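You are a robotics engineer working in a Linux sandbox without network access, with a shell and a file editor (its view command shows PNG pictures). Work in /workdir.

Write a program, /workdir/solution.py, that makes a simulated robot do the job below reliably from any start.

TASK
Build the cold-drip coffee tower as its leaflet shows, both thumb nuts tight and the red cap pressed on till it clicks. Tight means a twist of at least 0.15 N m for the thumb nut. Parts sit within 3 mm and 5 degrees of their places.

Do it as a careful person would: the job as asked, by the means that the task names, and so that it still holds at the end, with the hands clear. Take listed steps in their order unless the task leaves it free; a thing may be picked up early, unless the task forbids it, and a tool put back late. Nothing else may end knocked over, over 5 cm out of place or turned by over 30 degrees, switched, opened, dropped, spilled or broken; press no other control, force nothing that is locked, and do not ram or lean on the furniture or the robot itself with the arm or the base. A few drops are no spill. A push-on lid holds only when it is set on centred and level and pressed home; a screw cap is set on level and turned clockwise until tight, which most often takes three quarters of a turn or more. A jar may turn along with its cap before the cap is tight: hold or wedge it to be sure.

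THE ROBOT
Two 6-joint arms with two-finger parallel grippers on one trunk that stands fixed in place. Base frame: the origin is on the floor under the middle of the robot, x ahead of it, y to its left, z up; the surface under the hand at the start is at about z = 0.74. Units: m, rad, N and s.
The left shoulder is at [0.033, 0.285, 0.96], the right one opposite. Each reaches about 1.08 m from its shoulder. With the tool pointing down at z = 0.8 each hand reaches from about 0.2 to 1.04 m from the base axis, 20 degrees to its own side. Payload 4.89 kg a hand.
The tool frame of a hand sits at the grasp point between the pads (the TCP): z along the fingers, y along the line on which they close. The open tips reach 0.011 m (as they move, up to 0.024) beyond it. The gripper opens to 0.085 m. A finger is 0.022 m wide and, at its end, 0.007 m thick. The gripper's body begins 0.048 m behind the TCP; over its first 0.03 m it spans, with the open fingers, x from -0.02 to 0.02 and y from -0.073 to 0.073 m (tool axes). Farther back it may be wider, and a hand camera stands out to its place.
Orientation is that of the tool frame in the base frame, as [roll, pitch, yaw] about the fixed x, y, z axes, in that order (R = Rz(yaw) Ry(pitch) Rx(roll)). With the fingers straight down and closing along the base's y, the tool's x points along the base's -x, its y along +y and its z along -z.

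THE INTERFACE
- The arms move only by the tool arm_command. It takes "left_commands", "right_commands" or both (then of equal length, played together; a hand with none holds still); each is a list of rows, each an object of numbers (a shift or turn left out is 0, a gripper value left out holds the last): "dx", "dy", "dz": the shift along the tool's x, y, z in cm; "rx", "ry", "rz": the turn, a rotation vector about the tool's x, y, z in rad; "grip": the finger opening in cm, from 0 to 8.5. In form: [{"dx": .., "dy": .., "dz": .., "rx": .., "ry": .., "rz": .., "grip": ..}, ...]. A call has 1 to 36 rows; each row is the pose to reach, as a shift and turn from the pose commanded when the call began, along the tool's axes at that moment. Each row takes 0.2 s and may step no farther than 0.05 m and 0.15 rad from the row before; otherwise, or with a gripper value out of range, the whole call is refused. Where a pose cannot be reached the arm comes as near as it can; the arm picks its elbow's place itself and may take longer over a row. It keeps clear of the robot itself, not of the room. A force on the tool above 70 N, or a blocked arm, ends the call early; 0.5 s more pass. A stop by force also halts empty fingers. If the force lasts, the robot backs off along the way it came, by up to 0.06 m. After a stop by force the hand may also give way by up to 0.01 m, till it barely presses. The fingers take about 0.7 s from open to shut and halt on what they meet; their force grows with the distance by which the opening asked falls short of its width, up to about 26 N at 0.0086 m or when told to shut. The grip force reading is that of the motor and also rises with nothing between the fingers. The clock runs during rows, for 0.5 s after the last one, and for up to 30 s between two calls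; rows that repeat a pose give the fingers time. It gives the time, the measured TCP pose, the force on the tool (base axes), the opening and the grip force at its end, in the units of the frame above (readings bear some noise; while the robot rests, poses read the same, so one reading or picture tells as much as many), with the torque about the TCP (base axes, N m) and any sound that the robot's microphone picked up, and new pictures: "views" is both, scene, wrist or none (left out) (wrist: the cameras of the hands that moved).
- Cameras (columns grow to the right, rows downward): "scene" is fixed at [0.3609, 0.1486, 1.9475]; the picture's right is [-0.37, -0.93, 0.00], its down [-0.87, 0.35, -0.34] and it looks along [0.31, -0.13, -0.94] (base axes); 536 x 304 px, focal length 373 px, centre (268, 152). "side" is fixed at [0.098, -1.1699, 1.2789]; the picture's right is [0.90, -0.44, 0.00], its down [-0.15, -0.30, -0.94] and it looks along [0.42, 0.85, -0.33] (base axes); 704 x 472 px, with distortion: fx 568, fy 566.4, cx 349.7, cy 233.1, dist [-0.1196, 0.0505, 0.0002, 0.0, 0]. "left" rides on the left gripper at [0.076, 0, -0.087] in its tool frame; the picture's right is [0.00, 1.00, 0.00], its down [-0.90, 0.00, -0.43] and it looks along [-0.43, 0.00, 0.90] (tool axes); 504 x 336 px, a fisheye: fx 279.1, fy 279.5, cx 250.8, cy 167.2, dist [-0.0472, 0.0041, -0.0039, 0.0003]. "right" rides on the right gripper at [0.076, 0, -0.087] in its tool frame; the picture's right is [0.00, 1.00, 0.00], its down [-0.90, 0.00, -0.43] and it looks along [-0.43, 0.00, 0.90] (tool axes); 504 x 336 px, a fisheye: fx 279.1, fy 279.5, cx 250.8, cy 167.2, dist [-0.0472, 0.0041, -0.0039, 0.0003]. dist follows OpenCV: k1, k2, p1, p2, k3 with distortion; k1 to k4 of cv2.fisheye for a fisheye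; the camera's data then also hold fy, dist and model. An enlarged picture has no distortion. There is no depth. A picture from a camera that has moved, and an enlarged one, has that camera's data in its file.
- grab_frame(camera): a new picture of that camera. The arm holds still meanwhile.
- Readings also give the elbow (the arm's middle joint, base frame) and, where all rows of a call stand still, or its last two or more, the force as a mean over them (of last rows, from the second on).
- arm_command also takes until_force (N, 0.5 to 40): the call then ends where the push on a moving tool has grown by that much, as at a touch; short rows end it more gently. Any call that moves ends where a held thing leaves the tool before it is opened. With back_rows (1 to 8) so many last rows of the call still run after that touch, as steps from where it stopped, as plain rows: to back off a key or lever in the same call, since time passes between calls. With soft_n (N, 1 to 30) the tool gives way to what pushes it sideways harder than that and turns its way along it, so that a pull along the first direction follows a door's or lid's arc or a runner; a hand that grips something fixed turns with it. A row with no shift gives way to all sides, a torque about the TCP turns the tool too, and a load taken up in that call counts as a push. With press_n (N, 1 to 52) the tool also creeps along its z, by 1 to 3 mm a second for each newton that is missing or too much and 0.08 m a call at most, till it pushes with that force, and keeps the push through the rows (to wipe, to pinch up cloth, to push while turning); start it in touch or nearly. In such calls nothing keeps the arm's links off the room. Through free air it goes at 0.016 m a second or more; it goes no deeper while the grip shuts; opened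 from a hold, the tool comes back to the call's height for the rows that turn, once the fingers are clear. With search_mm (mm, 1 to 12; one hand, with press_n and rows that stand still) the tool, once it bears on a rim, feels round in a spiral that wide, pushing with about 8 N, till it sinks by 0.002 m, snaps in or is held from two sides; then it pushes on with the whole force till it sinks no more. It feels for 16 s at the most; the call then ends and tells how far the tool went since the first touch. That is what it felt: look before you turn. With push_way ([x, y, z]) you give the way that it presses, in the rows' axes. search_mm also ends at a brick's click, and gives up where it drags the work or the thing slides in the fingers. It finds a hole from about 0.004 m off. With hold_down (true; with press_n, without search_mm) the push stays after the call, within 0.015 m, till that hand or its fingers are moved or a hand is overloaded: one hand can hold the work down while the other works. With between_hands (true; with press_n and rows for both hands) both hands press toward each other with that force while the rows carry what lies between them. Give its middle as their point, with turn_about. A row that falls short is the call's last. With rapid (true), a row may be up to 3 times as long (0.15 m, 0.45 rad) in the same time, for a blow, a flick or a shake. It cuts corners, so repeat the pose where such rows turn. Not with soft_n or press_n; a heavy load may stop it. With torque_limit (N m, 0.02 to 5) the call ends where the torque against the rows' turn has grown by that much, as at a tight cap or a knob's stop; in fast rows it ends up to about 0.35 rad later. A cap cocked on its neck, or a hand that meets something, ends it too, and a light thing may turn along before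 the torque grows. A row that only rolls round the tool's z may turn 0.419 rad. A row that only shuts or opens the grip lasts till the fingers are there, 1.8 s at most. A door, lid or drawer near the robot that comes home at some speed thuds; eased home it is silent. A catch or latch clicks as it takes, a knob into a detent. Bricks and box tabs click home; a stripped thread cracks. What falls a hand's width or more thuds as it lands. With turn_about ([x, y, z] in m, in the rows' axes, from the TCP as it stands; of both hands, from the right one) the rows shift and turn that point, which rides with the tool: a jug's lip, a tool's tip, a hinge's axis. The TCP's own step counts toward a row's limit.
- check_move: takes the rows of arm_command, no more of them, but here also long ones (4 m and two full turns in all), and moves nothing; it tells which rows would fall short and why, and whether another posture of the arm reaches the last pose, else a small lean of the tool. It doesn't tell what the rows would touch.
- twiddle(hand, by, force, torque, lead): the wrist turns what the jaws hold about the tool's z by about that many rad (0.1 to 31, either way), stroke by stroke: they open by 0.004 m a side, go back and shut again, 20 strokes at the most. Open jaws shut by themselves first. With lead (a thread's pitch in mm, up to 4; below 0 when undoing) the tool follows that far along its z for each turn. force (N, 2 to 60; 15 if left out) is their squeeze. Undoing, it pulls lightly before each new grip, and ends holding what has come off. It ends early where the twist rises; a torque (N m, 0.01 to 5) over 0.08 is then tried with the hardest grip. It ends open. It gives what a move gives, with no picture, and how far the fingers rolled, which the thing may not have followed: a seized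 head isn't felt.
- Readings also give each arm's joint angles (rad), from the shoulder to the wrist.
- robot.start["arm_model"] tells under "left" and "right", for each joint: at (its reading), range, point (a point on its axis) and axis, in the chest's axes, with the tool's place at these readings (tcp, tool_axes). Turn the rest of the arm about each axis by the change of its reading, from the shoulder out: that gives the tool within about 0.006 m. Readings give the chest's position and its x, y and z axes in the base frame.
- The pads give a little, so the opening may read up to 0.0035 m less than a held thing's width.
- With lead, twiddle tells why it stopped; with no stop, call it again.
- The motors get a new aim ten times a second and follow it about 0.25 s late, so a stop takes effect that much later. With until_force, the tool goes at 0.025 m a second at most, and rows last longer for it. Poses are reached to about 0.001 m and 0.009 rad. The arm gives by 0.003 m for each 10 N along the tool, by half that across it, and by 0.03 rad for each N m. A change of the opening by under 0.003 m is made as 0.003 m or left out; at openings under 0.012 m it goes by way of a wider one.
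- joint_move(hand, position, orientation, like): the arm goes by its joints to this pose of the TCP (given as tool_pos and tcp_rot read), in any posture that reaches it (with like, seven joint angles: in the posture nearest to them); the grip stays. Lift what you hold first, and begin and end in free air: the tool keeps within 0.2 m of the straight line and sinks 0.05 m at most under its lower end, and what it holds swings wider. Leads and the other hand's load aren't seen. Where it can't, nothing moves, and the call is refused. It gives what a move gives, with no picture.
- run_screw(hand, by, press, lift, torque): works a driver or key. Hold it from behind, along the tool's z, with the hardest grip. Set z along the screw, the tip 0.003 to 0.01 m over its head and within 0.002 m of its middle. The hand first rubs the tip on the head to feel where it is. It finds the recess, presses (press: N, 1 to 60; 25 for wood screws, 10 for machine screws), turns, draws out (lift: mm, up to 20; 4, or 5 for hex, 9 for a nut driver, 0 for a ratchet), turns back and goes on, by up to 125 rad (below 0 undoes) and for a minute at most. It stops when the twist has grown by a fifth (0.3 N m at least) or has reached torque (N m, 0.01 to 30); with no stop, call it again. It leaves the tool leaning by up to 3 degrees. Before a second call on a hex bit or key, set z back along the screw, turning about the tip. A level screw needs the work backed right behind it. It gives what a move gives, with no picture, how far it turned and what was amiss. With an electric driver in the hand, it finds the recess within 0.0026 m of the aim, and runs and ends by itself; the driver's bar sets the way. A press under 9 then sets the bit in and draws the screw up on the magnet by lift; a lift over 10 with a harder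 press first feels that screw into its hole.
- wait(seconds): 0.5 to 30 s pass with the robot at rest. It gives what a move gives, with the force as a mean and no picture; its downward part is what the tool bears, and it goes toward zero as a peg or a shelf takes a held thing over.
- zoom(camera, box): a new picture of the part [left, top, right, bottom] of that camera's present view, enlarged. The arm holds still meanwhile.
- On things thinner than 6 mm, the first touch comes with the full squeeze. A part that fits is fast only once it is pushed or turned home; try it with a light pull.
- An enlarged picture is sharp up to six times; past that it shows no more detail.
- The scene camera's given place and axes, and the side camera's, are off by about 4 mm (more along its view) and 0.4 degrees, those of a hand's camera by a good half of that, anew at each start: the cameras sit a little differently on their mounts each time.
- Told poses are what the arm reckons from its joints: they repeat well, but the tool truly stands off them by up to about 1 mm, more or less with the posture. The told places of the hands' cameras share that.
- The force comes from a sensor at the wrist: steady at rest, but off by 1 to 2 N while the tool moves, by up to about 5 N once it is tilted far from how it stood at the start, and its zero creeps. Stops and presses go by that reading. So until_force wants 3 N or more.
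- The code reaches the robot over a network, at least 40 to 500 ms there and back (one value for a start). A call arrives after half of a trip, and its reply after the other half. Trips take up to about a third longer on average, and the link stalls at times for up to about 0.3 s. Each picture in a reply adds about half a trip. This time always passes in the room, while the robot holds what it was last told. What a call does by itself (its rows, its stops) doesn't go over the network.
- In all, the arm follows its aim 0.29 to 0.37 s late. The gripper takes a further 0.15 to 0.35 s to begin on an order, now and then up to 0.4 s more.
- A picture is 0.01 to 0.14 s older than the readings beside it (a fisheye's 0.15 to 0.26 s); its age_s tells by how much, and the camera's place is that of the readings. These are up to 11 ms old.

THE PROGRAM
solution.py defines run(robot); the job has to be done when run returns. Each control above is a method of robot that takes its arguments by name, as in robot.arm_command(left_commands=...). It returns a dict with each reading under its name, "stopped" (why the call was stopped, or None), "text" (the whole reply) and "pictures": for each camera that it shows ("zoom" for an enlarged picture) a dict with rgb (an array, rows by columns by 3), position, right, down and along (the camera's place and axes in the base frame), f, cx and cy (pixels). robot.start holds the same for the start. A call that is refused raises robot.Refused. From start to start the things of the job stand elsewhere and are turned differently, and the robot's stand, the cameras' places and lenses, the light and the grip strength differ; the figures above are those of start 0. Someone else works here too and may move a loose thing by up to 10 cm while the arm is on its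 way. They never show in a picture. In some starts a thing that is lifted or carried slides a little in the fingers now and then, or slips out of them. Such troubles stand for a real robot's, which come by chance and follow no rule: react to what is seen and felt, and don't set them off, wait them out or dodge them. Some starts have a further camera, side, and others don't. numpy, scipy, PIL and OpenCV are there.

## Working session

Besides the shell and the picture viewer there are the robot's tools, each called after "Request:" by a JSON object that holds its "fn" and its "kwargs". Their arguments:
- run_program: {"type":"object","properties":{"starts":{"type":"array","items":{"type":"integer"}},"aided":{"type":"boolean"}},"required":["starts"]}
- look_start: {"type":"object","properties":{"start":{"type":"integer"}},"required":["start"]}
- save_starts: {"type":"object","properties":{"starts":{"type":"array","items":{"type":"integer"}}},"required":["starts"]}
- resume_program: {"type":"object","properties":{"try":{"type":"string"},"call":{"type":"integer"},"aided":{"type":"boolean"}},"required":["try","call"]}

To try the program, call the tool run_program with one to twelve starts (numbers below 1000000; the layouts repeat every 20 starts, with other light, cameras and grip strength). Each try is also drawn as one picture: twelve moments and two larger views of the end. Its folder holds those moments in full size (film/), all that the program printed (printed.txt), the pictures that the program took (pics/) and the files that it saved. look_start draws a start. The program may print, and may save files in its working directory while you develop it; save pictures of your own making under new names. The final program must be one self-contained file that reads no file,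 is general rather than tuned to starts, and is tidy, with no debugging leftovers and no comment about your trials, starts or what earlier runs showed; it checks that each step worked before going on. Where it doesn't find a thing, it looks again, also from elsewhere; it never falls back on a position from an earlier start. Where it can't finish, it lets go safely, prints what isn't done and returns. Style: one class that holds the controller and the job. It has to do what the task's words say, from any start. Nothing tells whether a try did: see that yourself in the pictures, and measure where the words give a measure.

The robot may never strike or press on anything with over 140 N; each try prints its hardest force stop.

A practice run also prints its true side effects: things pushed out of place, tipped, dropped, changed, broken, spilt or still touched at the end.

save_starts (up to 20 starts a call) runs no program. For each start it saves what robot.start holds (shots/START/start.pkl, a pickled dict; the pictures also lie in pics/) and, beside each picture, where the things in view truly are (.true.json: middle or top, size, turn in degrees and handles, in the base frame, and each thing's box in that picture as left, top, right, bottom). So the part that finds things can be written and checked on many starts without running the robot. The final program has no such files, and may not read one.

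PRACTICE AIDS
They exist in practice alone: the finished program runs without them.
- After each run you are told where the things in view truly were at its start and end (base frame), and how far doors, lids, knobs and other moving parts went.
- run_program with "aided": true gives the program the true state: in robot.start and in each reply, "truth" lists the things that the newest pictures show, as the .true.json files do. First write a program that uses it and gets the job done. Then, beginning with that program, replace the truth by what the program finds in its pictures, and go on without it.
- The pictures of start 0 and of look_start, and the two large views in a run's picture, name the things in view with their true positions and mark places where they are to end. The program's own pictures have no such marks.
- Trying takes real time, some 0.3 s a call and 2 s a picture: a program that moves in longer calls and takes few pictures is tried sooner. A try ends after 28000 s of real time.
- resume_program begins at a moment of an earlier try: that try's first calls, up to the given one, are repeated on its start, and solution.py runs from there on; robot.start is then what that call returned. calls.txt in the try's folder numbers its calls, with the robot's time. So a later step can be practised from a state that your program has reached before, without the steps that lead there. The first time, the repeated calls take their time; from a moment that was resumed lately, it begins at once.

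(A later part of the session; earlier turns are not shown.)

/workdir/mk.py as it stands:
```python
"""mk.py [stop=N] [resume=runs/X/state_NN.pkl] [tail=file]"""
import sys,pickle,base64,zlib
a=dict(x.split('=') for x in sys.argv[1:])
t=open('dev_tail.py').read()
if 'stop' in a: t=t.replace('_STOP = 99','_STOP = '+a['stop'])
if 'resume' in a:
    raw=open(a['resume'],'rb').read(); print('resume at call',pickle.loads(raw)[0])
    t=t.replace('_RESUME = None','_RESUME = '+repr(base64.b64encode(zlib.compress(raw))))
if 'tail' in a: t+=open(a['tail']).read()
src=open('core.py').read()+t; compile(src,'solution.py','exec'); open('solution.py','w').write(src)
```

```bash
                    best = Record(total=total, hand=hand, part=part, pose=poses[cost.argmin()], grip=grip)
        return best

    def plan(self, step, part):
        """How to take the part: straight to its seat, or else to a better place on the table."""
        maps = self.maps(part)
        plan = self.best_grip([step.hand], part, grips(part.kind), maps,
                              lambda hand, grip: self.placing(step, grip.pose, grip.width + 0.005, maps)[0])
        plan.direct = True
        if plan.total > 15:
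            stands = self.stands(step, maps)
            detour = self.best_grip(SIDES, part, grips(part.kind) + side_grips(part.kind), maps,
                                    lambda hand, grip: self.standing(hand, grip.pose, grip.opening, stands, maps)[0])
            detour.direct, detour.total = False, detour.total + 12
            plan = min(plan, detour, key=lambda option: option.total)
        return plan

''')
rep("for ahead in (0.04, 0.07, 0.095):","for ahead in (0, 0.04, 0.07, 0.095):")
cut("    def still_there(",None,'''    def look_again(self, hand, part, views):
        """Looks at a loose part once more and refines its pose."""
        before = part.pose
        views.append(self.look(hand, part))
        if not self.confirm(part, views[-1:], 0.007, (0.002, 0.03), [shift(z=z) @ before for z in (-0.0025, 0.0025)]):
            self.mistakes.append(part)
            self.forget(part)
            raise RuntimeError('it is not where it was seen')
        if np.linalg.norm(part.pose[:2, 3] - before[:2, 3]) > 0.003:
            del views[:-1]
        self.confirm(part, views, 0.002, (0.002, 0.05))

    def reach_for(self, hand, part, grip):
        """Brings the open fingers down beside the part, watching it on the way."""
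        views, points = [], hand_points(round(grip.opening, 3))
        self.travel(hand, part.pose @ grip.pose, grip.opening)
        depth = -headroom(widened(self.heights([part]), 6), part.pose @ grip.pose, points)
        for above in (depth + 0.012, 0):
            self.look_again(hand, part, views)
            goal = shift(z=above) @ part.pose @ grip.pose
            over = shift(z=self.tool(hand)[2, 3] - goal[2, 3]) @ goal
            self.move(hand, over)
            if over[2, 3] > goal[2, 3] and self.feel(hand, goal) and self.tool(hand)[2, 3] > goal[2, 3] + 0.003:
                points = carried(self.tool(hand), points)
                self.bumps = np.vstack([self.bumps, points[points[:, 2] < points[:, 2].min() + 0.006] + [0, 0, 0.002]])
                raise RuntimeError('something is in the way of the fingers')
        self.look_again(hand, part, views)

    def pick(self, plan):
        """Takes the part in the hand."""
        hand, part, grip = plan.hand, plan.part, plan.grip
        part.pose = plan.pose
        self.make_way(hand)
        self.reach_for(hand, part, grip)
        self.grip(hand, grip.width - 0.004 if part.kind == 'collar' else 0)
        if abs(self.opening(hand) - grip.width + 0.001) > 0.004:
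            self.grip(hand, grip.opening)
            self.forget(part)
            raise RuntimeError('the fingers did not close on it')
        offset = np.linalg.inv(self.tool(hand)) @ part.pose
        self.load = Record(hand=hand, part=part, width=grip.width, offset=offset, skew=np.eye(4))
        self.inspect()
        if part.kind == 'collar':
            # The soft collar looks displaced when it is squeezed; only later changes count.
            centred = shift(y=-offset[1, 3]) @ offset
            self.load.skew, self.load.offset = np.linalg.inv(self.load.offset) @ centred, centred

    def inspect(self):
        """Measures how the part sits in the hand, where it may have slid; tells whether it was seen."""
        load, tool = self.load, self.tool(self.load.hand)
        view, held = self.look(load.hand, load.part), load.offset @ np.linalg.inv(load.skew)
        pads = shift(z=fingertip(load.width) - 0.012)

        def slid(drops, swings):
            return [shift(z=-drop) @ tool @ pads @ turn(y=swing) @ np.linalg.inv(pads) @ held
                    for drop, swing in product(drops, swings)]

        near = slid((0, 0.003, 0.006, 0.01, -0.003), [0]) + slid([0], (0.08, -0.08))
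        quality = self.best_fit(load.part, [view], 0.005, (0.002, 0.04), near)
        if quality < 0.75:
            far = slid((0, 0.005, 0.01, 0.016), (0, 0.1, -0.1, 0.2, -0.2, 0.35, -0.35))
            quality = self.best_fit(load.part, [view], 0.005, (0.002, 0.04), [load.part.pose, *far])
        if quality > 0.45:
            load.offset = np.linalg.inv(tool) @ load.part.pose @ load.skew
        load.part.pose = tool @ load.offset
        return quality > 0.45

    def release(self, gap=0.005):
        load, self.load = self.load, None
        self.grip(load.hand, min(load.width + gap, 0.085))

    def put_down(self, step):
        """Sets the part that a hand holds on the table, as nearly upright as can be."""
        load, maps = self.load, self.maps(self.load.part)
        held = np.linalg.inv(load.offset)
        stand = self.standing(load.hand, held, load.width + 0.014, self.stands(step, maps), maps)[1]
        self.travel(load.hand, stand @ held)
        self.inspect()
        goal = stand @ np.linalg.inv(load.offset)
        for above in (0.03, 0.02):
            self.move(load.hand, shift(z=above) @ goal)
        self.feel(load.hand, shift(z=-0.02) @ goal, 0.0025)
        self.release(0.016)
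        self.rise(load.hand, 0.03)

    def sight(self, step, spin):
        """Measures what the part is to sit on, looking past the part in the hand."""
        hand, members = step.hand, [self.tower[i] for i in step.on]
        for again in (False, True):
            if again:
                self.find_tower(hand)
            self.travel(hand, self.outlook(hand, self.seat(step) @ spin @ np.linalg.inv(self.load.offset), members))
            self.follow_tower(hand)
            if all(self.confirm(member, [self.look(hand, member)], 0.004, (0.001, 0.005)) for member in members):
                return
        raise RuntimeError('its seat is not to be seen')

    def place(self, step):
        """Lowers the part that the hand holds into its seat, till it is felt to rest there."""
        hand, part = step.hand, self.load.part
        spin = self.placing(step, np.linalg.inv(self.load.offset), self.load.width + 0.005, self.maps(part))[1]
        lead_in = {'nut': 0.0065, 'cap': 0.011}.get(step.kind, 0)

        def goal(above):
            return shift(z=above) @ self.seat(step) @ spin @ np.linalg.inv(self.load.offset)

        def is_home():
            return -0.004 < part.pose[2, 3] - self.seat(step)[2, 3] < lead_in + 0.003

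        for attempt in range(3):
            self.sight(step, spin)
            entry = -headroom(self.obstacles(), self.seat(step), surface(part.kind, 4))
            self.travel(hand, goal(entry + 0.02))
            if not self.inspect():
                raise RuntimeError('it has shifted in the fingers')
            for above in (0.008, 0.004):
                self.move(hand, goal(entry + above))
            touched = self.feel(hand, goal(-0.008), 0.0025)
            if touched and attempt and not is_home():
                down = [float(value) for value in -self.tool(hand)[2, :3]]
                self.follow(hand, [self.tool(hand)] * 3, press_n=8, search_mm=4, push_way=down)
                self.feel(hand, shift(z=goal(-0.008)[2, 3] - self.tool(hand)[2, 3]) @ self.tool(hand), 0.0025)
            if touched and is_home():
                return
        raise RuntimeError('it does not go into its seat')

    def is_seated(self, step, part):
        """Looks whether the part has stayed in its seat; forgets its place if it is not seen."""
        seat, before = self.seat(step), part.pose
        starts = [shift(z=z) @ before for z in (seat[2, 3] - before[2, 3], 0.003)]
        for height in (0.03, 0.04):
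            self.rise(step.hand, height)
            if self.confirm(part, [self.look(step.hand, part)], 0.004, (0.002, 0.04), starts):
                return np.linalg.norm(part.pose[:3, 3] - seat[:3, 3]) < 0.003 and part.pose[2, 2] > np.cos(0.07)
            starts = [rocked(part.kind, before, *tip) for tip in product((-0.25, 0, 0.25), repeat=2)]
        self.forget(part)
        return False

    def tighten(self, step):
        """Screws down the nut that the hand holds on its stud."""
        hand, seat, self.load = step.hand, self.seat(step), None
        over = (self.tool(hand) @ shift(z=fingertip(0.025)))[:2, 3]
        centred = hand_pose([*over, seat[2, 3] + 0.007 + fingertip(0.025)], 0)
        centred = centred @ turn(z=-arm_state(hand, centred).roll)

        def twiddle(by):
            stopped = self.call('twiddle', hand=hand, by=by, lead=1.25, torque=0.25)['stopped']
            self.move(hand, centred, 0.038)
            return 'torque' in str(stopped) or 'too hard' in str(stopped)

        if not any(twiddle(14.0) for _ in range(2)):
            # The thread's drag twists the post in its socket and the nut would clamp it so.
            # Drawing the shelf round the same way meanwhile lets both spring back square.
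            aside = shift(*seat[:3, 1] * -np.sign(step.x) * 0.0055) @ centred
            for _ in range(4):
                self.move(hand, centred @ turn(z=-2.6))
                self.grip(hand, 0)
                self.move(hand, aside @ turn(z=-2.6))
                stopped = self.follow(hand, [aside @ turn(z=roll) for roll in np.arange(-2.5, 2.6, 0.1)],
                                      torque_limit=0.2)
                self.move(hand, shift(*centred[:3, 3] - aside[:3, 3]) @ self.tool(hand))
                self.grip(hand, 0.038)
                if stopped:
                    break
            self.move(hand, centred)
            if not any(twiddle(6.0) for _ in range(4)):
                raise RuntimeError('the nut does not get tight')

    def press_cap(self, step):
        """Starts the cap that the hand holds on the stem, then presses on its top till it clicks."""
        hand, seat, self.sounds = step.hand, self.seat(step), []
        self.feel(hand, shift(z=-0.012) @ self.tool(hand), 0.002, 12)
        self.release(0.012)
        top = hand_pose(seat[:3, 3] + [0, 0, 0.0172 + fingertip(0)], 0)
        top[:3, :3] = self.tool(hand)[:3, :3]
        self.move(hand, shift(z=0.016) @ top)
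        self.grip(hand, 0)
        self.feel(hand, shift(z=-0.006) @ top, 0.002)
        for force in (20, 35, 50):
            if not any('snap' in sound or 'click' in sound for sound in self.sounds):
                self.follow(hand, [self.tool(hand)] * 10, press_n=force)
        self.rise(hand, 0.02)
        self.grip(hand, 0.04)

    def base_shift(self):
        """The least shift of the base that brings the tower's top within reach of both hands."""
        base = self.tower[0]
        crowded = widened(self.obstacles(base), 6) > TABLE
        nearest = min(tray.pose[0, 3] for tray in self.trays) - 0.095
        tops = [('right', 0.074, 0.32), ('right', -0.074, 0.32), ('right', 0, 0.41), ('left', 0, 0.42)]
        foot = carried(base.pose, surface('base', 8))
        blocked = crowded[cells_of(foot)].sum()

        def suits(way):
            spots = [(hand, (shift(*way) @ base.pose @ [x, 0, z, 1])[:3]) for hand, x, z in tops]
            return (all(reachable(hand, hand_pose(spot, 0)) for hand, spot in spots)
                    and base.pose[0, 3] + way[0] > min(nearest, base.pose[0, 3] - MM)
                    and all(crowded[cells_of(foot + way * t)].sum() <= blocked for t in (0.5, 1)))

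        ways = np.array([(-x, y, 0) for x in range(22) for y in range(-14, 15)]) / 100
        return next(filter(suits, sorted(ways, key=np.linalg.norm)), ways[14])

    def fetch_base(self):
        """Draws the base nearer by its ring if it stands too far away."""
        base = self.tower[0]
        for _ in range(4):
            way = self.base_shift()
            if not way.any():
                return
            hand = 'left' if base.pose[1, 3] > 0 else 'right'
            ring = hand_pose([0, 0, TABLE + 0.022 + fingertip(0.082)], -SIDES[hand] * 0.5)
            self.make_way(hand)
            self.travel(hand, shift(*base.pose[:2, 3]) @ ring, 0.082)
            if self.follow_tower(hand):
                self.move(hand, shift(*base.pose[:2, 3], 0.03) @ ring)
                self.feel(hand, shift(z=-0.036) @ self.tool(hand), 0.0025)
                if self.tool(hand)[2, 3] < ring[2, 3] + 0.0025:
                    self.rise(hand, 0.003)
                    self.grip(hand, 0)
                    start = self.tool(hand)
                    self.feel(hand, shift(*way * (1 + 0.006 / np.linalg.norm(way))) @ start, force=25)
                    base.pose = shift(*self.tool(hand)[:2, 3] - start[:2, 3]) @ base.pose
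                    self.grip(hand, 0.085)
                self.rise(hand, 0.12)
            if not self.follow_tower(hand):
                self.find_tower(hand)

    # ---- The job ----

    def fetch(self, step):
        """Takes a part for this step in its hand, setting it upright or nearer first if need be."""
        if self.load:
            self.put_down(step)
        for _ in range(4):
            if step.kind in self.missing():
                self.search(step)
            plans = [self.plan(step, part) for part in self.loose() if part.kind == step.kind]
            if not plans:
                raise RuntimeError('it is not to be found')
            plan = min(plans, key=lambda plan: plan.total)
            if plan.total > 100:
                self.forget(plan.part)
                raise RuntimeError('it is out of reach')
            self.pick(plan)
            if plan.direct:
                return plan.part
            self.put_down(step)
        raise RuntimeError('it does not stay upright')

    def mount(self, step):
        """Does one step of the leaflet."""
        if step.kind == 'base':
            return self.take_stock()
        if step.kind == 'carafe':
            self.fetch_base()
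        part = self.fetch(step)
        self.place(step)
        if step.kind == 'nut':
            self.tighten(step)
        elif step.kind == 'cap':
            self.press_cap(step)
        else:
            self.release()
        if not self.is_seated(step, part):
            raise RuntimeError('it has not stayed in its seat')
        self.tower.append(part)

    def tries(self, name, count, action, *arguments):
        """Repeats an action till it goes through, count times at most; tells whether it did."""
        for _ in range(count):
            try:
                action(*arguments)
                return True
            except (RuntimeError, self.robot.Refused) as trouble:
                print(f'{name}: {trouble}')
        return False

    def build(self):
        """Builds as much of the tower as can be built, then lets go and clears the hands."""
        for step in STEPS[len(self.tower):]:
            self.mistakes, self.bumps = [], self.bumps[:0]
            if not self.tries(step.kind, 8, self.mount, step):
                print('Not done:', ', '.join(step.kind for step in STEPS[len(self.tower):]))
                self.tries('letting go', 3, lambda: self.load and self.put_down(step))
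                break
        for hand in SIDES:
            self.tries('clearing the hands', 2, self.park, hand)


def run(robot):
    TowerBuilder(robot).build()
''')
open('core.py','w').write(s)
E
python -c "
from off import *
for k in FALLEN:
    t=time.time(); g=side_grips(k); print(k,len(g),round(time.time()-t,1),round(min(x.cost for x in g),1),[len(rests(k,t,.74)) for t in tilts(k)])
print(len(rests('base',0,.748)),rests('base',0,.748)[0][:3,3],len(rests('tray',0,.74)),len(rests('dark shelf',0,.74)))
"
```

```text
blue glass 476 0.6 0.2 [1, 81, 1]
amber glass 504 0.5 0.2 [1, 70, 1]
lid 528 0.2 2.4 [1, 46, 1]
collar 528 0.2 2.4 [1, 45, 1]
spreader 542 0.4 1.4 [1, 45, 1]
lower post 590 0.2 0.2 [12, 112]
upper post 584 0.2 0.2 [12, 97]
cap 552 0.1 0.7 [1, 45, 1]
valve 404 0.1 0.2 [1, 103]
nut 540 0.1 1.9 [1, 45, 1]
filter 38 0.1 0.2 [1, 51]
carafe 506 0.4 0.2 [1, 63, 1]
82 [0.   0.   0.74] 90 73
```

```bash
cd /workdir && wc -l core.py dev_tail.py mk.py && sed -n 1,420p core.py
```

```text
 1294 core.py
   96 dev_tail.py
   10 mk.py
 1400 total
"""Builds the cold-drip coffee tower of the leaflet, guided by the two hand cameras.

Every part is known by its shape. Its pose comes from laying that shape's edges on enlarged
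pictures; grasps and paths are planned on a height map of all things found. Poses are 4 x 4
matrices in the robot's base frame, in metres; shapes are drawn in millimetres.
"""
from collections import Counter
from functools import lru_cache
from itertools import product
from types import SimpleNamespace as Record

import cv2
import numpy as np
from scipy import fft, ndimage, optimize
from scipy.spatial.transform import Rotation

MM = 1e-3
TABLE = 0.74
SIDES = {'left': 1, 'right': -1}
CAMERA = np.array([[0, -0.9026, -0.4305, 0.0755], [1, 0, 0, 0],
                   [0, -0.4305, 0.9026, -0.0877], [0, 0, 0, 1]])
DOWN = np.diag([-1.0, 1, -1, 1])
CELL, CELLS, CORNER = 0.002, (384, 720), np.array([0.34, -0.68])


def lathed(*profile, x=0, solid=True):
    """A round piece about the upright through x, from (radius, height) pairs."""
    return Record(round=True, x=x, stretch=0, solid=solid, profile=np.array(profile, float))


def hole(*profile, x=0):
    return lathed(*profile, x=x, solid=False)


def squared(*profile, x=0, stretch=0, solid=True):
    """A square piece or hole from (half width, height) pairs, drawn out along x by stretch."""
    return Record(round=False, x=x, stretch=stretch, solid=solid, profile=np.array(profile, float))


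# A piece with one pair only is a line on the surface.
SHAPES = {
    'tray': [squared((133, 0), (133, 12), stretch=30), squared((129.5, 12), stretch=30)],
    'base': [squared((61.5, 8), (61.5, 21.6), stretch=42.5), lathed((37.5, 22), (37.5, 26)), hole((35, 22), (35, 26)),
             *[squared((5.9, 22), (5.9, 43), (4.8, 46), x=x) for x in (74, -74)]],
    'pale shelf': [squared((28.9, 0), (28.9, 12), stretch=63), hole((20.2, 0), (20.2, 12)),
                   *[hole((4.85, 0), (4.85, 12), x=x) for x in (74, -74)]],
    'dark shelf': [squared((28.9, 0), (28.9, 12), stretch=63), hole((17.2, 0), (17.2, 12)),
                   *[squared((6.8, 0), (6.8, 12), x=x, solid=False) for x in (74, -74)]],
    'blue glass': [lathed((19.5, 0), (19.5, 22.8), (28, 22.8), (28, 102)), hole((25, 26), (25, 102))],
    'amber glass': [lathed((16.5, 0), (16.5, 23.2), (28, 23.2), (28, 88)), hole((25, 26), (25, 88))],
    'lid': [lathed((24.4, 0), (24.4, 8.1), (29, 8.1), (29, 16.8), (27.8, 18)), hole((4.95, 0), (4.95, 18))],
    'collar': [lathed((20.4, 0), (20.4, 8), (24, 8), (25.1, 8.9), (25.1, 17.9), (24.1, 19)),
               hole((9, 0), (9, 14.9), (13, 19))],
    'spreader': [lathed((24.4, 0), (24.4, 6.6), (27.9, 6.6), (27.9, 20)), hole((25.2, 10.2), (25.2, 20)),
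                 hole((20.5, 0), (20.5, 7)), *[lathed((ring + side, 10.2)) for ring in (7, 13, 19) for side in (-0.87, 0.87)]],
    'lower post': [squared((11.95, 0), (11.95, 107.9), (6, 107.9), (6, 139.6), (4.5, 142))],
    'upper post': [squared((11.95, 0), (11.95, 100)), lathed((4, 100), (4, 121.6), (3, 123))],
    'cap': [lathed((10.4, 0), (10.4, 13.5), (10.75, 15.4), (9.55, 17.2)), hole((4.5, 0), (4.5, 10))],
    'valve': [lathed((5.4, 0), (5.4, 29), (11, 29), (11, 32.8), (4, 32.8), (4, 128.3), (2.8, 129.7))],
    'nut': [lathed((9, 0), (9, 3.6), (12.65, 3.6), (12.65, 15.1), (12.2, 16)), hole((4.75, 0), (4.75, 16))],
    'filter': [lathed((22.6, 0), (24, 1.4), (24, 4.2), (22.6, 5.8), (2.5, 5.8), (2.5, 45.2), (6.5, 45.2),
                      (6.5, 56.4), (5, 58))],
    'carafe': [lathed((33.1, 0), (33.1, 46), (24.1, 64.3), (24.1, 80)), lathed((21.1, 80))],
}

# Logarithms of red over green, blue over green and brightness, each against the trays'.
COLOURS = {
    'pale shelf': (0.16, -0.21, -0.1), 'dark shelf': (0.11, -0.03, -0.5),
    'blue glass': (-0.17, 0.2, -0.35), 'amber glass': (0.24, -0.14, -0.55),
    'lid': (0.19, -0.24, -0.25), 'collar': (-0.03, 0.07, -0.85), 'spreader': (-0.01, 0.02, -0.2),
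    'lower post': (0.09, -0.1, -0.65), 'upper post': (0.13, -0.21, -0.35),
    'cap': (0.66, 0.05, -0.45), 'valve': (0.13, -0.34, -0.4), 'nut': (0.11, -0.44, -0.4),
    'filter': (-0.01, 0.02, 0.0), 'carafe': (-0.05, 0.02, -0.1),
}

# The width between the fingers, and the heights of the fingertips, the preferred one first.
GRIPS = {
    'pale shelf': (58, 2, 5), 'dark shelf': (58, 2, 5), 'blue glass': (56, 77), 'amber glass': (56, 63),
    'lid': (58, 9.5), 'collar': (50, 9.5), 'spreader': (56, 9.5), 'lower post': (24, 86),
    'upper post': (24, 78), 'cap': (21.5, 5, 9.5), 'valve': (8, 112), 'nut': (25, 5, 9.5),
    'filter': (13, 47), 'carafe': (48, 66.5),
}

# For a thing that has fallen over: its tilt in degrees, and the width and the ends of its handle.
FALLEN = {
    'blue glass': (90, 56, 35, 95), 'amber glass': (90, 56, 35, 82), 'lid': (80, 58, 8, 17),
    'collar': (80, 50, 9, 18), 'spreader': (80, 56, 7, 20), 'lower post': (90, 24, 25, 100),
    'upper post': (90, 24, 25, 95), 'cap': (90, 21.5, 0, 16), 'valve': (94, 8, 38, 100),
    'nut': (90, 25, 4, 15), 'filter': (108, 5, 9, 41), 'carafe': (90, 66, 5, 45),
}

# The leaflet: the part, the hand, its place along the base, its foot's height, the steps it sits on.
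STEPS = [Record(kind=kind, hand=hand, x=x * MM, z=z * MM, on=on) for kind, hand, x, z, *on in [
    ('base', None, 0, 0), ('carafe', 'left', 0, 22, 0), ('collar', 'left', 0, 94, 1),
    ('lower post', 'right', 74, 22, 0), ('lower post', 'right', -74, 22, 0),
    ('dark shelf', 'right', 0, 130, 3, 4), ('amber glass', 'left', 0, 120, 5),
    ('filter', 'left', 0, 146, 6), ('spreader', 'left', 0, 201, 6),
    ('upper post', 'right', 74, 142, 3), ('upper post', 'right', -74, 142, 4),
    ('pale shelf', 'right', 0, 242, 9, 10), ('nut', 'right', 74, 254, 9), ('nut', 'right', -74, 254, 10),
    ('blue glass', 'left', 0, 232, 11), ('valve', 'left', 0, 230, 14), ('lid', 'left', 0, 326, 14, 15),
    ('cap', 'right', 0, 348, 15)]]


def shift(x=0.0, y=0.0, z=0.0):
    pose = np.eye(4)
    pose[:3, 3] = x, y, z
    return pose


def turn(x=0.0, y=0.0, z=0.0):
    pose = np.eye(4)
    pose[:3, :3] = Rotation.from_rotvec([x, y, z]).as_matrix()
    return pose


def nudged(pose, change):
    """The pose shifted by change[:3] and turned about its origin by change[3:], in base axes."""
    moved = turn(*change[3:]) @ pose
    moved[:3, 3] = pose[:3, 3] + change[:3]
    return moved


def difference(pose, origin):
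    """The change that nudges origin to pose."""
    spin = Rotation.from_matrix(pose[:3, :3] @ origin[:3, :3].T).as_rotvec()
    return np.r_[pose[:3, 3] - origin[:3, 3], spin]


def carried(pose, points):
    """Points of a pose's own frame in the outer one; pose may be a stack of poses."""
    return points @ np.swapaxes(pose[..., :3, :3], -1, -2) + pose[..., None, :3, 3]


def hand_pose(point, heading, lean=0.0):
    """A tool that points down at point, camera behind, its fingers leaning toward heading."""
    return shift(*point) @ turn(z=heading) @ turn(y=-lean) @ DOWN


def fingertip(opening):
    """How far the fingertips reach beyond the tool point at this opening."""
    return np.sqrt(0.0572 ** 2 - (opening / 2 - 0.005) ** 2) - 0.0321


def hand_boxes(opening):
    """Low and high corners of the boxes that make up a hand, in the tool frame."""
    half, end = opening / 2 / MM, fingertip(opening) / MM
    finger = np.array([[(-11, half, end - 38), (11, half + 7, end)],
                       [(-8, half + 7, end - 38), (8, half + 14, end - 6)],
                       [(-14, half, end - 60), (14, half + 31, end - 40)]])
    body = [[(-20, -72, -95), (20, 72, -48)], [(-53, -38, -190), (38, 38, -88)],
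            [(38, -15, -130), (97, 15, -88)], [(-60, -60, -300), (60, 60, -190)]]
    return np.sort(np.vstack([finger, finger * [1, -1, 1], body]), axis=1) * MM


@lru_cache
def hand_points(opening):
    """Points all over a hand's surface, in the tool frame."""
    points = []
    for low, high in hand_boxes(opening):
        step = np.clip(np.max(high - low) / 12, 0.003, 0.008)
        axes = [np.linspace(a, b, int((b - a) / step) + 2) for a, b in zip(low, high)]
        grid = np.stack(np.meshgrid(*axes), -1).reshape(-1, 3)
        points.append(grid[((grid == low) | (grid == high)).any(1)])
    return np.vstack(points)


def stroke(start, end, step):
    """Points along a straight edge, each with the edge's direction."""
    span = np.subtract(end, start)
    count = int(np.linalg.norm(span) / step) + 1
    points = start + (np.arange(count)[:, None] + 0.5) / count * span
    return np.c_[points, np.tile(span / (np.linalg.norm(span) + 1e-9), (count, 1))]


def corners(piece, radius, z):
    return [(piece.x + a * (radius + piece.stretch), b * radius, z)
            for a, b in ((1, 1), (-1, 1), (-1, -1), (1, -1))]


def girdle(piece, radius, z, step):
    """Points round a piece at one height, each with the edge's direction."""
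    if not piece.round:
        ends = corners(piece, radius, z)
        return np.vstack([stroke(ends[i - 1], ends[i], step) for i in range(4)])
    angle = np.linspace(0, 2 * np.pi, max(12, int(2 * np.pi * radius / step)), endpoint=False)
    cos, sin = np.cos(angle), np.sin(angle)
    return np.c_[piece.x + radius * cos, radius * sin, 0 * cos + z, -sin, cos, 0 * cos]


@lru_cache
def surface(kind, step):
    """Points all over a kind of thing, step millimetres apart, in metres."""
    rings = []
    for piece in SHAPES[kind]:
        line = np.vstack([(0, piece.profile[0, 1]), piece.profile, (0, piece.profile[-1, 1])])
        for start, end in zip(line, line[1:]):
            for radius, z in np.linspace(start, end, int(np.hypot(*(end - start)) / step) + 2):
                rings.append(girdle(piece, radius, z, step)[:, :3])
    return np.vstack(rings) * MM


def cells_of(points):
    """Where points lie in the maps of the table."""
    cells = np.clip(np.rint((points[..., :2] - CORNER) / CELL), 0, np.subtract(CELLS, 1)).astype(int)
    return cells[..., 0], cells[..., 1]


def widened(heights, cells):
    return cv2.dilate(heights, cv2.getStructuringElement(cv2.MORPH_ELLIPSE, (2 * cells + 1,) * 2))


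def headroom(heights, poses, points):
    """How far the points stay above a map of heights, for each pose that carries them."""
    points = carried(poses, points)
    return (points[..., 2] - heights[cells_of(points)]).min(-1)


def spins(kind):
    """The turns about its upright that leave a kind of thing looking the same."""
    piece = SHAPES[kind][0]
    count = 24 if piece.round else 2 if piece.stretch else 4
    return np.array([turn(z=2 * np.pi * i / count) for i in range(count)])


def grips(kind):
    """The ways to hold a kind of thing, the plainest first: cost, tool pose in its frame, opening."""
    width, *tips = np.array(GRIPS[kind]) * MM
    leans = [0] if kind in ('filter', 'nut', 'cap') else [0, -0.25, 0.25, -0.5, 0.5, -0.75]
    offsets = [0, 0.02, -0.02, 0.04, -0.04, 0.055, -0.055] if 'shelf' in kind else [0]
    return sorted((Record(cost=4 * abs(lean) + 2 * lean + 60 * abs(offset) + rank + 2 * (gap < 0.01),
                          pose=hand_pose([offset, 0, tip + 0.011 * abs(lean)], 0, lean) @ shift(z=-fingertip(width)),
                          width=width, opening=width + gap)
                   for lean in leans for offset in offsets for rank, tip in enumerate(tips)
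                   for gap in (0.014, 0.008)), key=lambda grip: grip.cost)


@lru_cache
def side_grips(kind):
    """Like grips, for a thing that lies on its side or on its head."""
    if kind not in FALLEN:
        return []
    width, low, high = np.array(FALLEN[kind][1:]) * MM
    handle = np.outer(np.arange(low, high, MM), [0, 0, 1])
    boxes = hand_boxes(width + 0.004) + np.outer([-2, 2], [MM, 0, MM])
    found = []
    for lean, place, depth in product((0.65, 0.8, 0.95, 1.25, 1.57, 1.9, 2.2, 2.35, 2.5, np.pi),
                                      np.linspace(low - 0.008, high + 0.008, 7), np.arange(-1, 15, 3) * MM):
        pose = hand_pose([0, 0, place], 0, lean) @ shift(z=depth - fingertip(width))
        points = carried(np.linalg.inv(pose), surface(kind, 3))[:, None]
        x, _, z = carried(np.linalg.inv(pose), handle).T
        held = handle[(abs(x) < 0.01) & (z < fingertip(width) - MM), 2]
        if len(held) >= 6 and not ((points > boxes[:, 0]) & (points < boxes[:, 1])).all(2).any():
            cost = 0.25 * max(18 - len(held), 0) + 40 * abs(held.mean() - handle[:, 2].mean()) - 60 * depth + 1
            found += [Record(cost=cost + 2 * (gap < 0.01), pose=pose, width=width, opening=width + gap)
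                      for gap in (0.014, 0.008)]
    return found


def tilts(kind):
    """The tilts at which a kind of thing can rest: upright, on its side, on its head."""
    if kind not in FALLEN:
        return [0.0]
    tilt, width, *_ = FALLEN[kind]
    return [0.0, np.radians(tilt), np.pi][:3 if SHAPES[kind][0].round and width > 20 else 2]


def settled(kind, pose, level):
    """The pose, raised or lowered till the thing's lowest point is at this level."""
    return shift(z=level - carried(pose, surface(kind, 5))[:, 2].min()) @ pose


def rests(kind, tilt, level):
    """A kind of thing at rest over the origin, in all the headings that show it differently."""
    piece, points = SHAPES[kind][0], carried(turn(y=tilt), surface(kind, 5))
    pose = settled(kind, shift(x=-(points[:, 0].min() + points[:, 0].max()) / 2) @ turn(y=tilt), level)
    step = np.clip(0.008 / np.ptp(points[:, :2], axis=0).max(), 0.035, 0.14)
    period = 2 * np.pi if 0 < tilt < np.pi else step if piece.round else 2 * np.pi / len(spins(kind))
    return [turn(z=heading) @ pose for heading in np.arange(0, period, step)]


def rocked(kind, pose, along, across):
    """The resting pose tipped about its middle, along and across its heading."""
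    points, sideways = carried(pose, surface(kind, 5)), pose[:3, 1]
    middle = shift(*points.mean(0))
    tipped = middle @ turn(*along * sideways + across * np.cross(sideways, [0, 0, 1])) @ np.linalg.inv(middle)
    return settled(kind, tipped @ pose, points[:, 2].min())


def spans(boxes, eye, points):
    """Where the lines from the eye (0) to the points (1) enter and leave each box."""
    crossings = (boxes - eye) / (points - eye + 1e-12)[:, None, None]
    return crossings.min(2).max(2), crossings.max(2).min(2)


def hides(shape, points, eye):
    """Which points lie behind the shape for this eye; all in its own frame, in millimetres."""
    half, top = shape[0].profile[:, 0].max(), max(piece.profile[-1, 1] for piece in shape)
    box = np.array([[-half - shape[0].stretch, -half, 0], [half + shape[0].stretch, half, top]])
    entry, leave = spans(box[None], eye, points)
    entry, leave = np.maximum(entry, 0), np.minimum(leave, 1)
    marks = leave + (entry - leave) * np.r_[0.004, 0.01, 0.02, np.linspace(0.035, 0.98, 34)]
    x, y, z = np.moveaxis(eye + (points - eye)[:, None] * marks[..., None], 2, 0)
    filled = np.zeros(x.shape, bool)
    for piece in shape:
        radii, heights = piece.profile.T
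        if len(radii) > 1:
            skin = 0.12 if piece.solid else -0.12
            along = abs(x - piece.x) - piece.stretch
            out = np.hypot(along, y) if piece.round else np.maximum(along, abs(y))
            wall = np.interp(z, heights + 1e-6 * np.arange(len(radii)), radii)
            filled[(out < wall - skin) & (z > heights[0] + skin) & (z < heights[-1] - skin)] = piece.solid
    return (filled & (entry < leave)).any(1)


def outline(shape, eye, step):
    """The edges that this eye sees of a shape: points in metres, and their directions."""
    edges = []
    for piece in shape:
        edges += [girdle(piece, radius, z, step) for radius, z in piece.profile]
        for (r0, z0), (r1, z1) in zip(piece.profile, piece.profile[1:]):
            if z1 - z0 < 3.5 or not piece.solid:
                continue
            if not piece.round:
                edges += [stroke(a, b, step)
                          for a, b in zip(corners(piece, r0, z0), corners(piece, r1, z1))]
                continue
            away = np.hypot(eye[0] - piece.x, eye[1]) + 1e-6
            cosine = (r0 + (r1 - r0) * (eye[2] - z0) / (z1 - z0)) / away
            for side in (1, -1) if abs(cosine) < 1 else ():
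                angle = np.arctan2(eye[1], eye[0] - piece.x) + side * np.arccos(cosine)
                cos, sin = np.cos(angle), np.sin(angle)
                edges.append(stroke((piece.x + r0 * cos, r0 * sin, z0),
                                    (piece.x + r1 * cos, r1 * sin, z1), step))
    edges = np.vstack(edges)
    edges = edges[~hides(shape, edges[:, :3], eye)]
    return edges[:, :3] * MM, edges[:, 3:]


def best_slide(motion, strengths, reach):
    """The level shift within reach that lays most edge points on edges of the pictures."""
    width = strengths.shape[1] // 2
    pixels = max(1.5, width / 20)
    blurred = ndimage.gaussian_filter1d(np.pad(strengths, ((0, 0), (1, 1))), 0.6 * pixels, axis=1)
    blurred[:, [0, -1]] = 0
    count = int(reach * np.percentile(abs(motion[:, :2]), 90) / pixels) + 1
    slides = np.stack(np.meshgrid(*[np.linspace(-reach, reach, 2 * count + 1)] * 2), -1).reshape(-1, 2)
    columns = np.clip(np.rint(slides @ motion[:, :2].T).astype(int) + width + 1, 0, 2 * width + 2)
    return np.r_[slides[blurred[np.arange(len(blurred)), columns].sum(1).argmax()], 0, 0, 0, 0]


def fisheye(tool, points):
    """Roughly where the camera of a hand at this pose shows the points."""
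    rays = carried(np.linalg.inv(tool @ CAMERA), points)
    out = np.hypot(rays[:, 0], rays[:, 1]) + 1e-9
    angle = np.arctan2(out, rays[:, 2])
    return rays[:, :2] * (279.3 * angle * (1 - 0.047 * angle ** 2) / out)[:, None] + [251, 167]


def arm_state(hand, poses):
    """The arm's spare reach, its wrist's roll and points of its wrist at these tool poses."""
    side, along = SIDES[hand], poses[..., :3, 2]
    shoulder = np.array([0.06, 0.42 * side, 0.96])
    wrist = poses[..., :3, 3] - 0.242 * along - shoulder
    span = np.maximum(np.hypot(wrist[..., 0], wrist[..., 1]), 0.14)
    plane = np.arctan2(wrist[..., 1], wrist[..., 0]) + side * np.arcsin(0.134 / span)
    across = np.stack([-np.sin(plane), np.cos(plane), 0 * plane], -1)
    link = np.cross(along, across)
    link /= np.linalg.norm(link, axis=-1, keepdims=True)
    joints = np.stack([wrist - 0.1 * link + offset * side * across for offset in (0, 0.067, 0.134)], -2)
    return Record(spare=0.817 - np.linalg.norm(joints[..., 2, :], axis=-1), joints=joints + shoulder,
                  roll=np.arctan2((poses[..., :3, 1] * link).sum(-1), -(poses[..., :3, 0] * link).sum(-1)))


def reachable(hand, poses, margin=0.012):
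    arm = arm_state(hand, poses)
    return (arm.spare > margin) & (abs(arm.roll) < 3.02 - 10 * margin)


def wrist_room(heights, hand, poses):
    """How far the wrist stays above a map of heights at these tool poses."""
    below = np.array([(x, y, -2.4) for x in range(-2, 3) for y in range(-2, 3)]) * 0.025
    points = arm_state(hand, poses).joints[..., None, :] + below
    return (points[..., 2] - heights[cells_of(points)]).min((-2, -1))


class TowerBuilder:
    """The controller and the job. A step that goes wrong raises RuntimeError and is tried again."""

    def __init__(self, robot):
        self.robot = robot
        self.readings = dict(robot.start)
        self.mounts = {hand: np.eye(4) for hand in SIDES}
        self.tints = {hand: np.zeros(3) for hand in SIDES}
        self.trays = []
        self.things = []
        self.tower = []
        self.bumps = np.zeros((0, 3))
        self.mistakes = []
        self.sounds = []
        self.load = None

    # ---- The robot ----

    def call(self, control, **arguments):
        reply = getattr(self.robot, control)(**arguments)
        self.readings.update(reply)
        self.sounds += [line for line in reply['text'].splitlines() if line.startswith('heard')]
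        load = self.load
        if load:
            load.part.pose = self.tool(load.hand) @ load.offset
            if 'left the tool' in str(reply.get('stopped')) or self.opening(load.hand) < 0.4 * load.width:
                self.load = None
                self.forget(load.part)
                raise RuntimeError('it slipped out of the fingers')
        return reply

    def tool(self, hand):
        pose = shift(*self.readings[hand + '_tool_pos'])
        pose[:3, :3] = Rotation.from_euler('xyz', self.readings[hand + '_tcp_rot']).as_matrix()
        return pose
```

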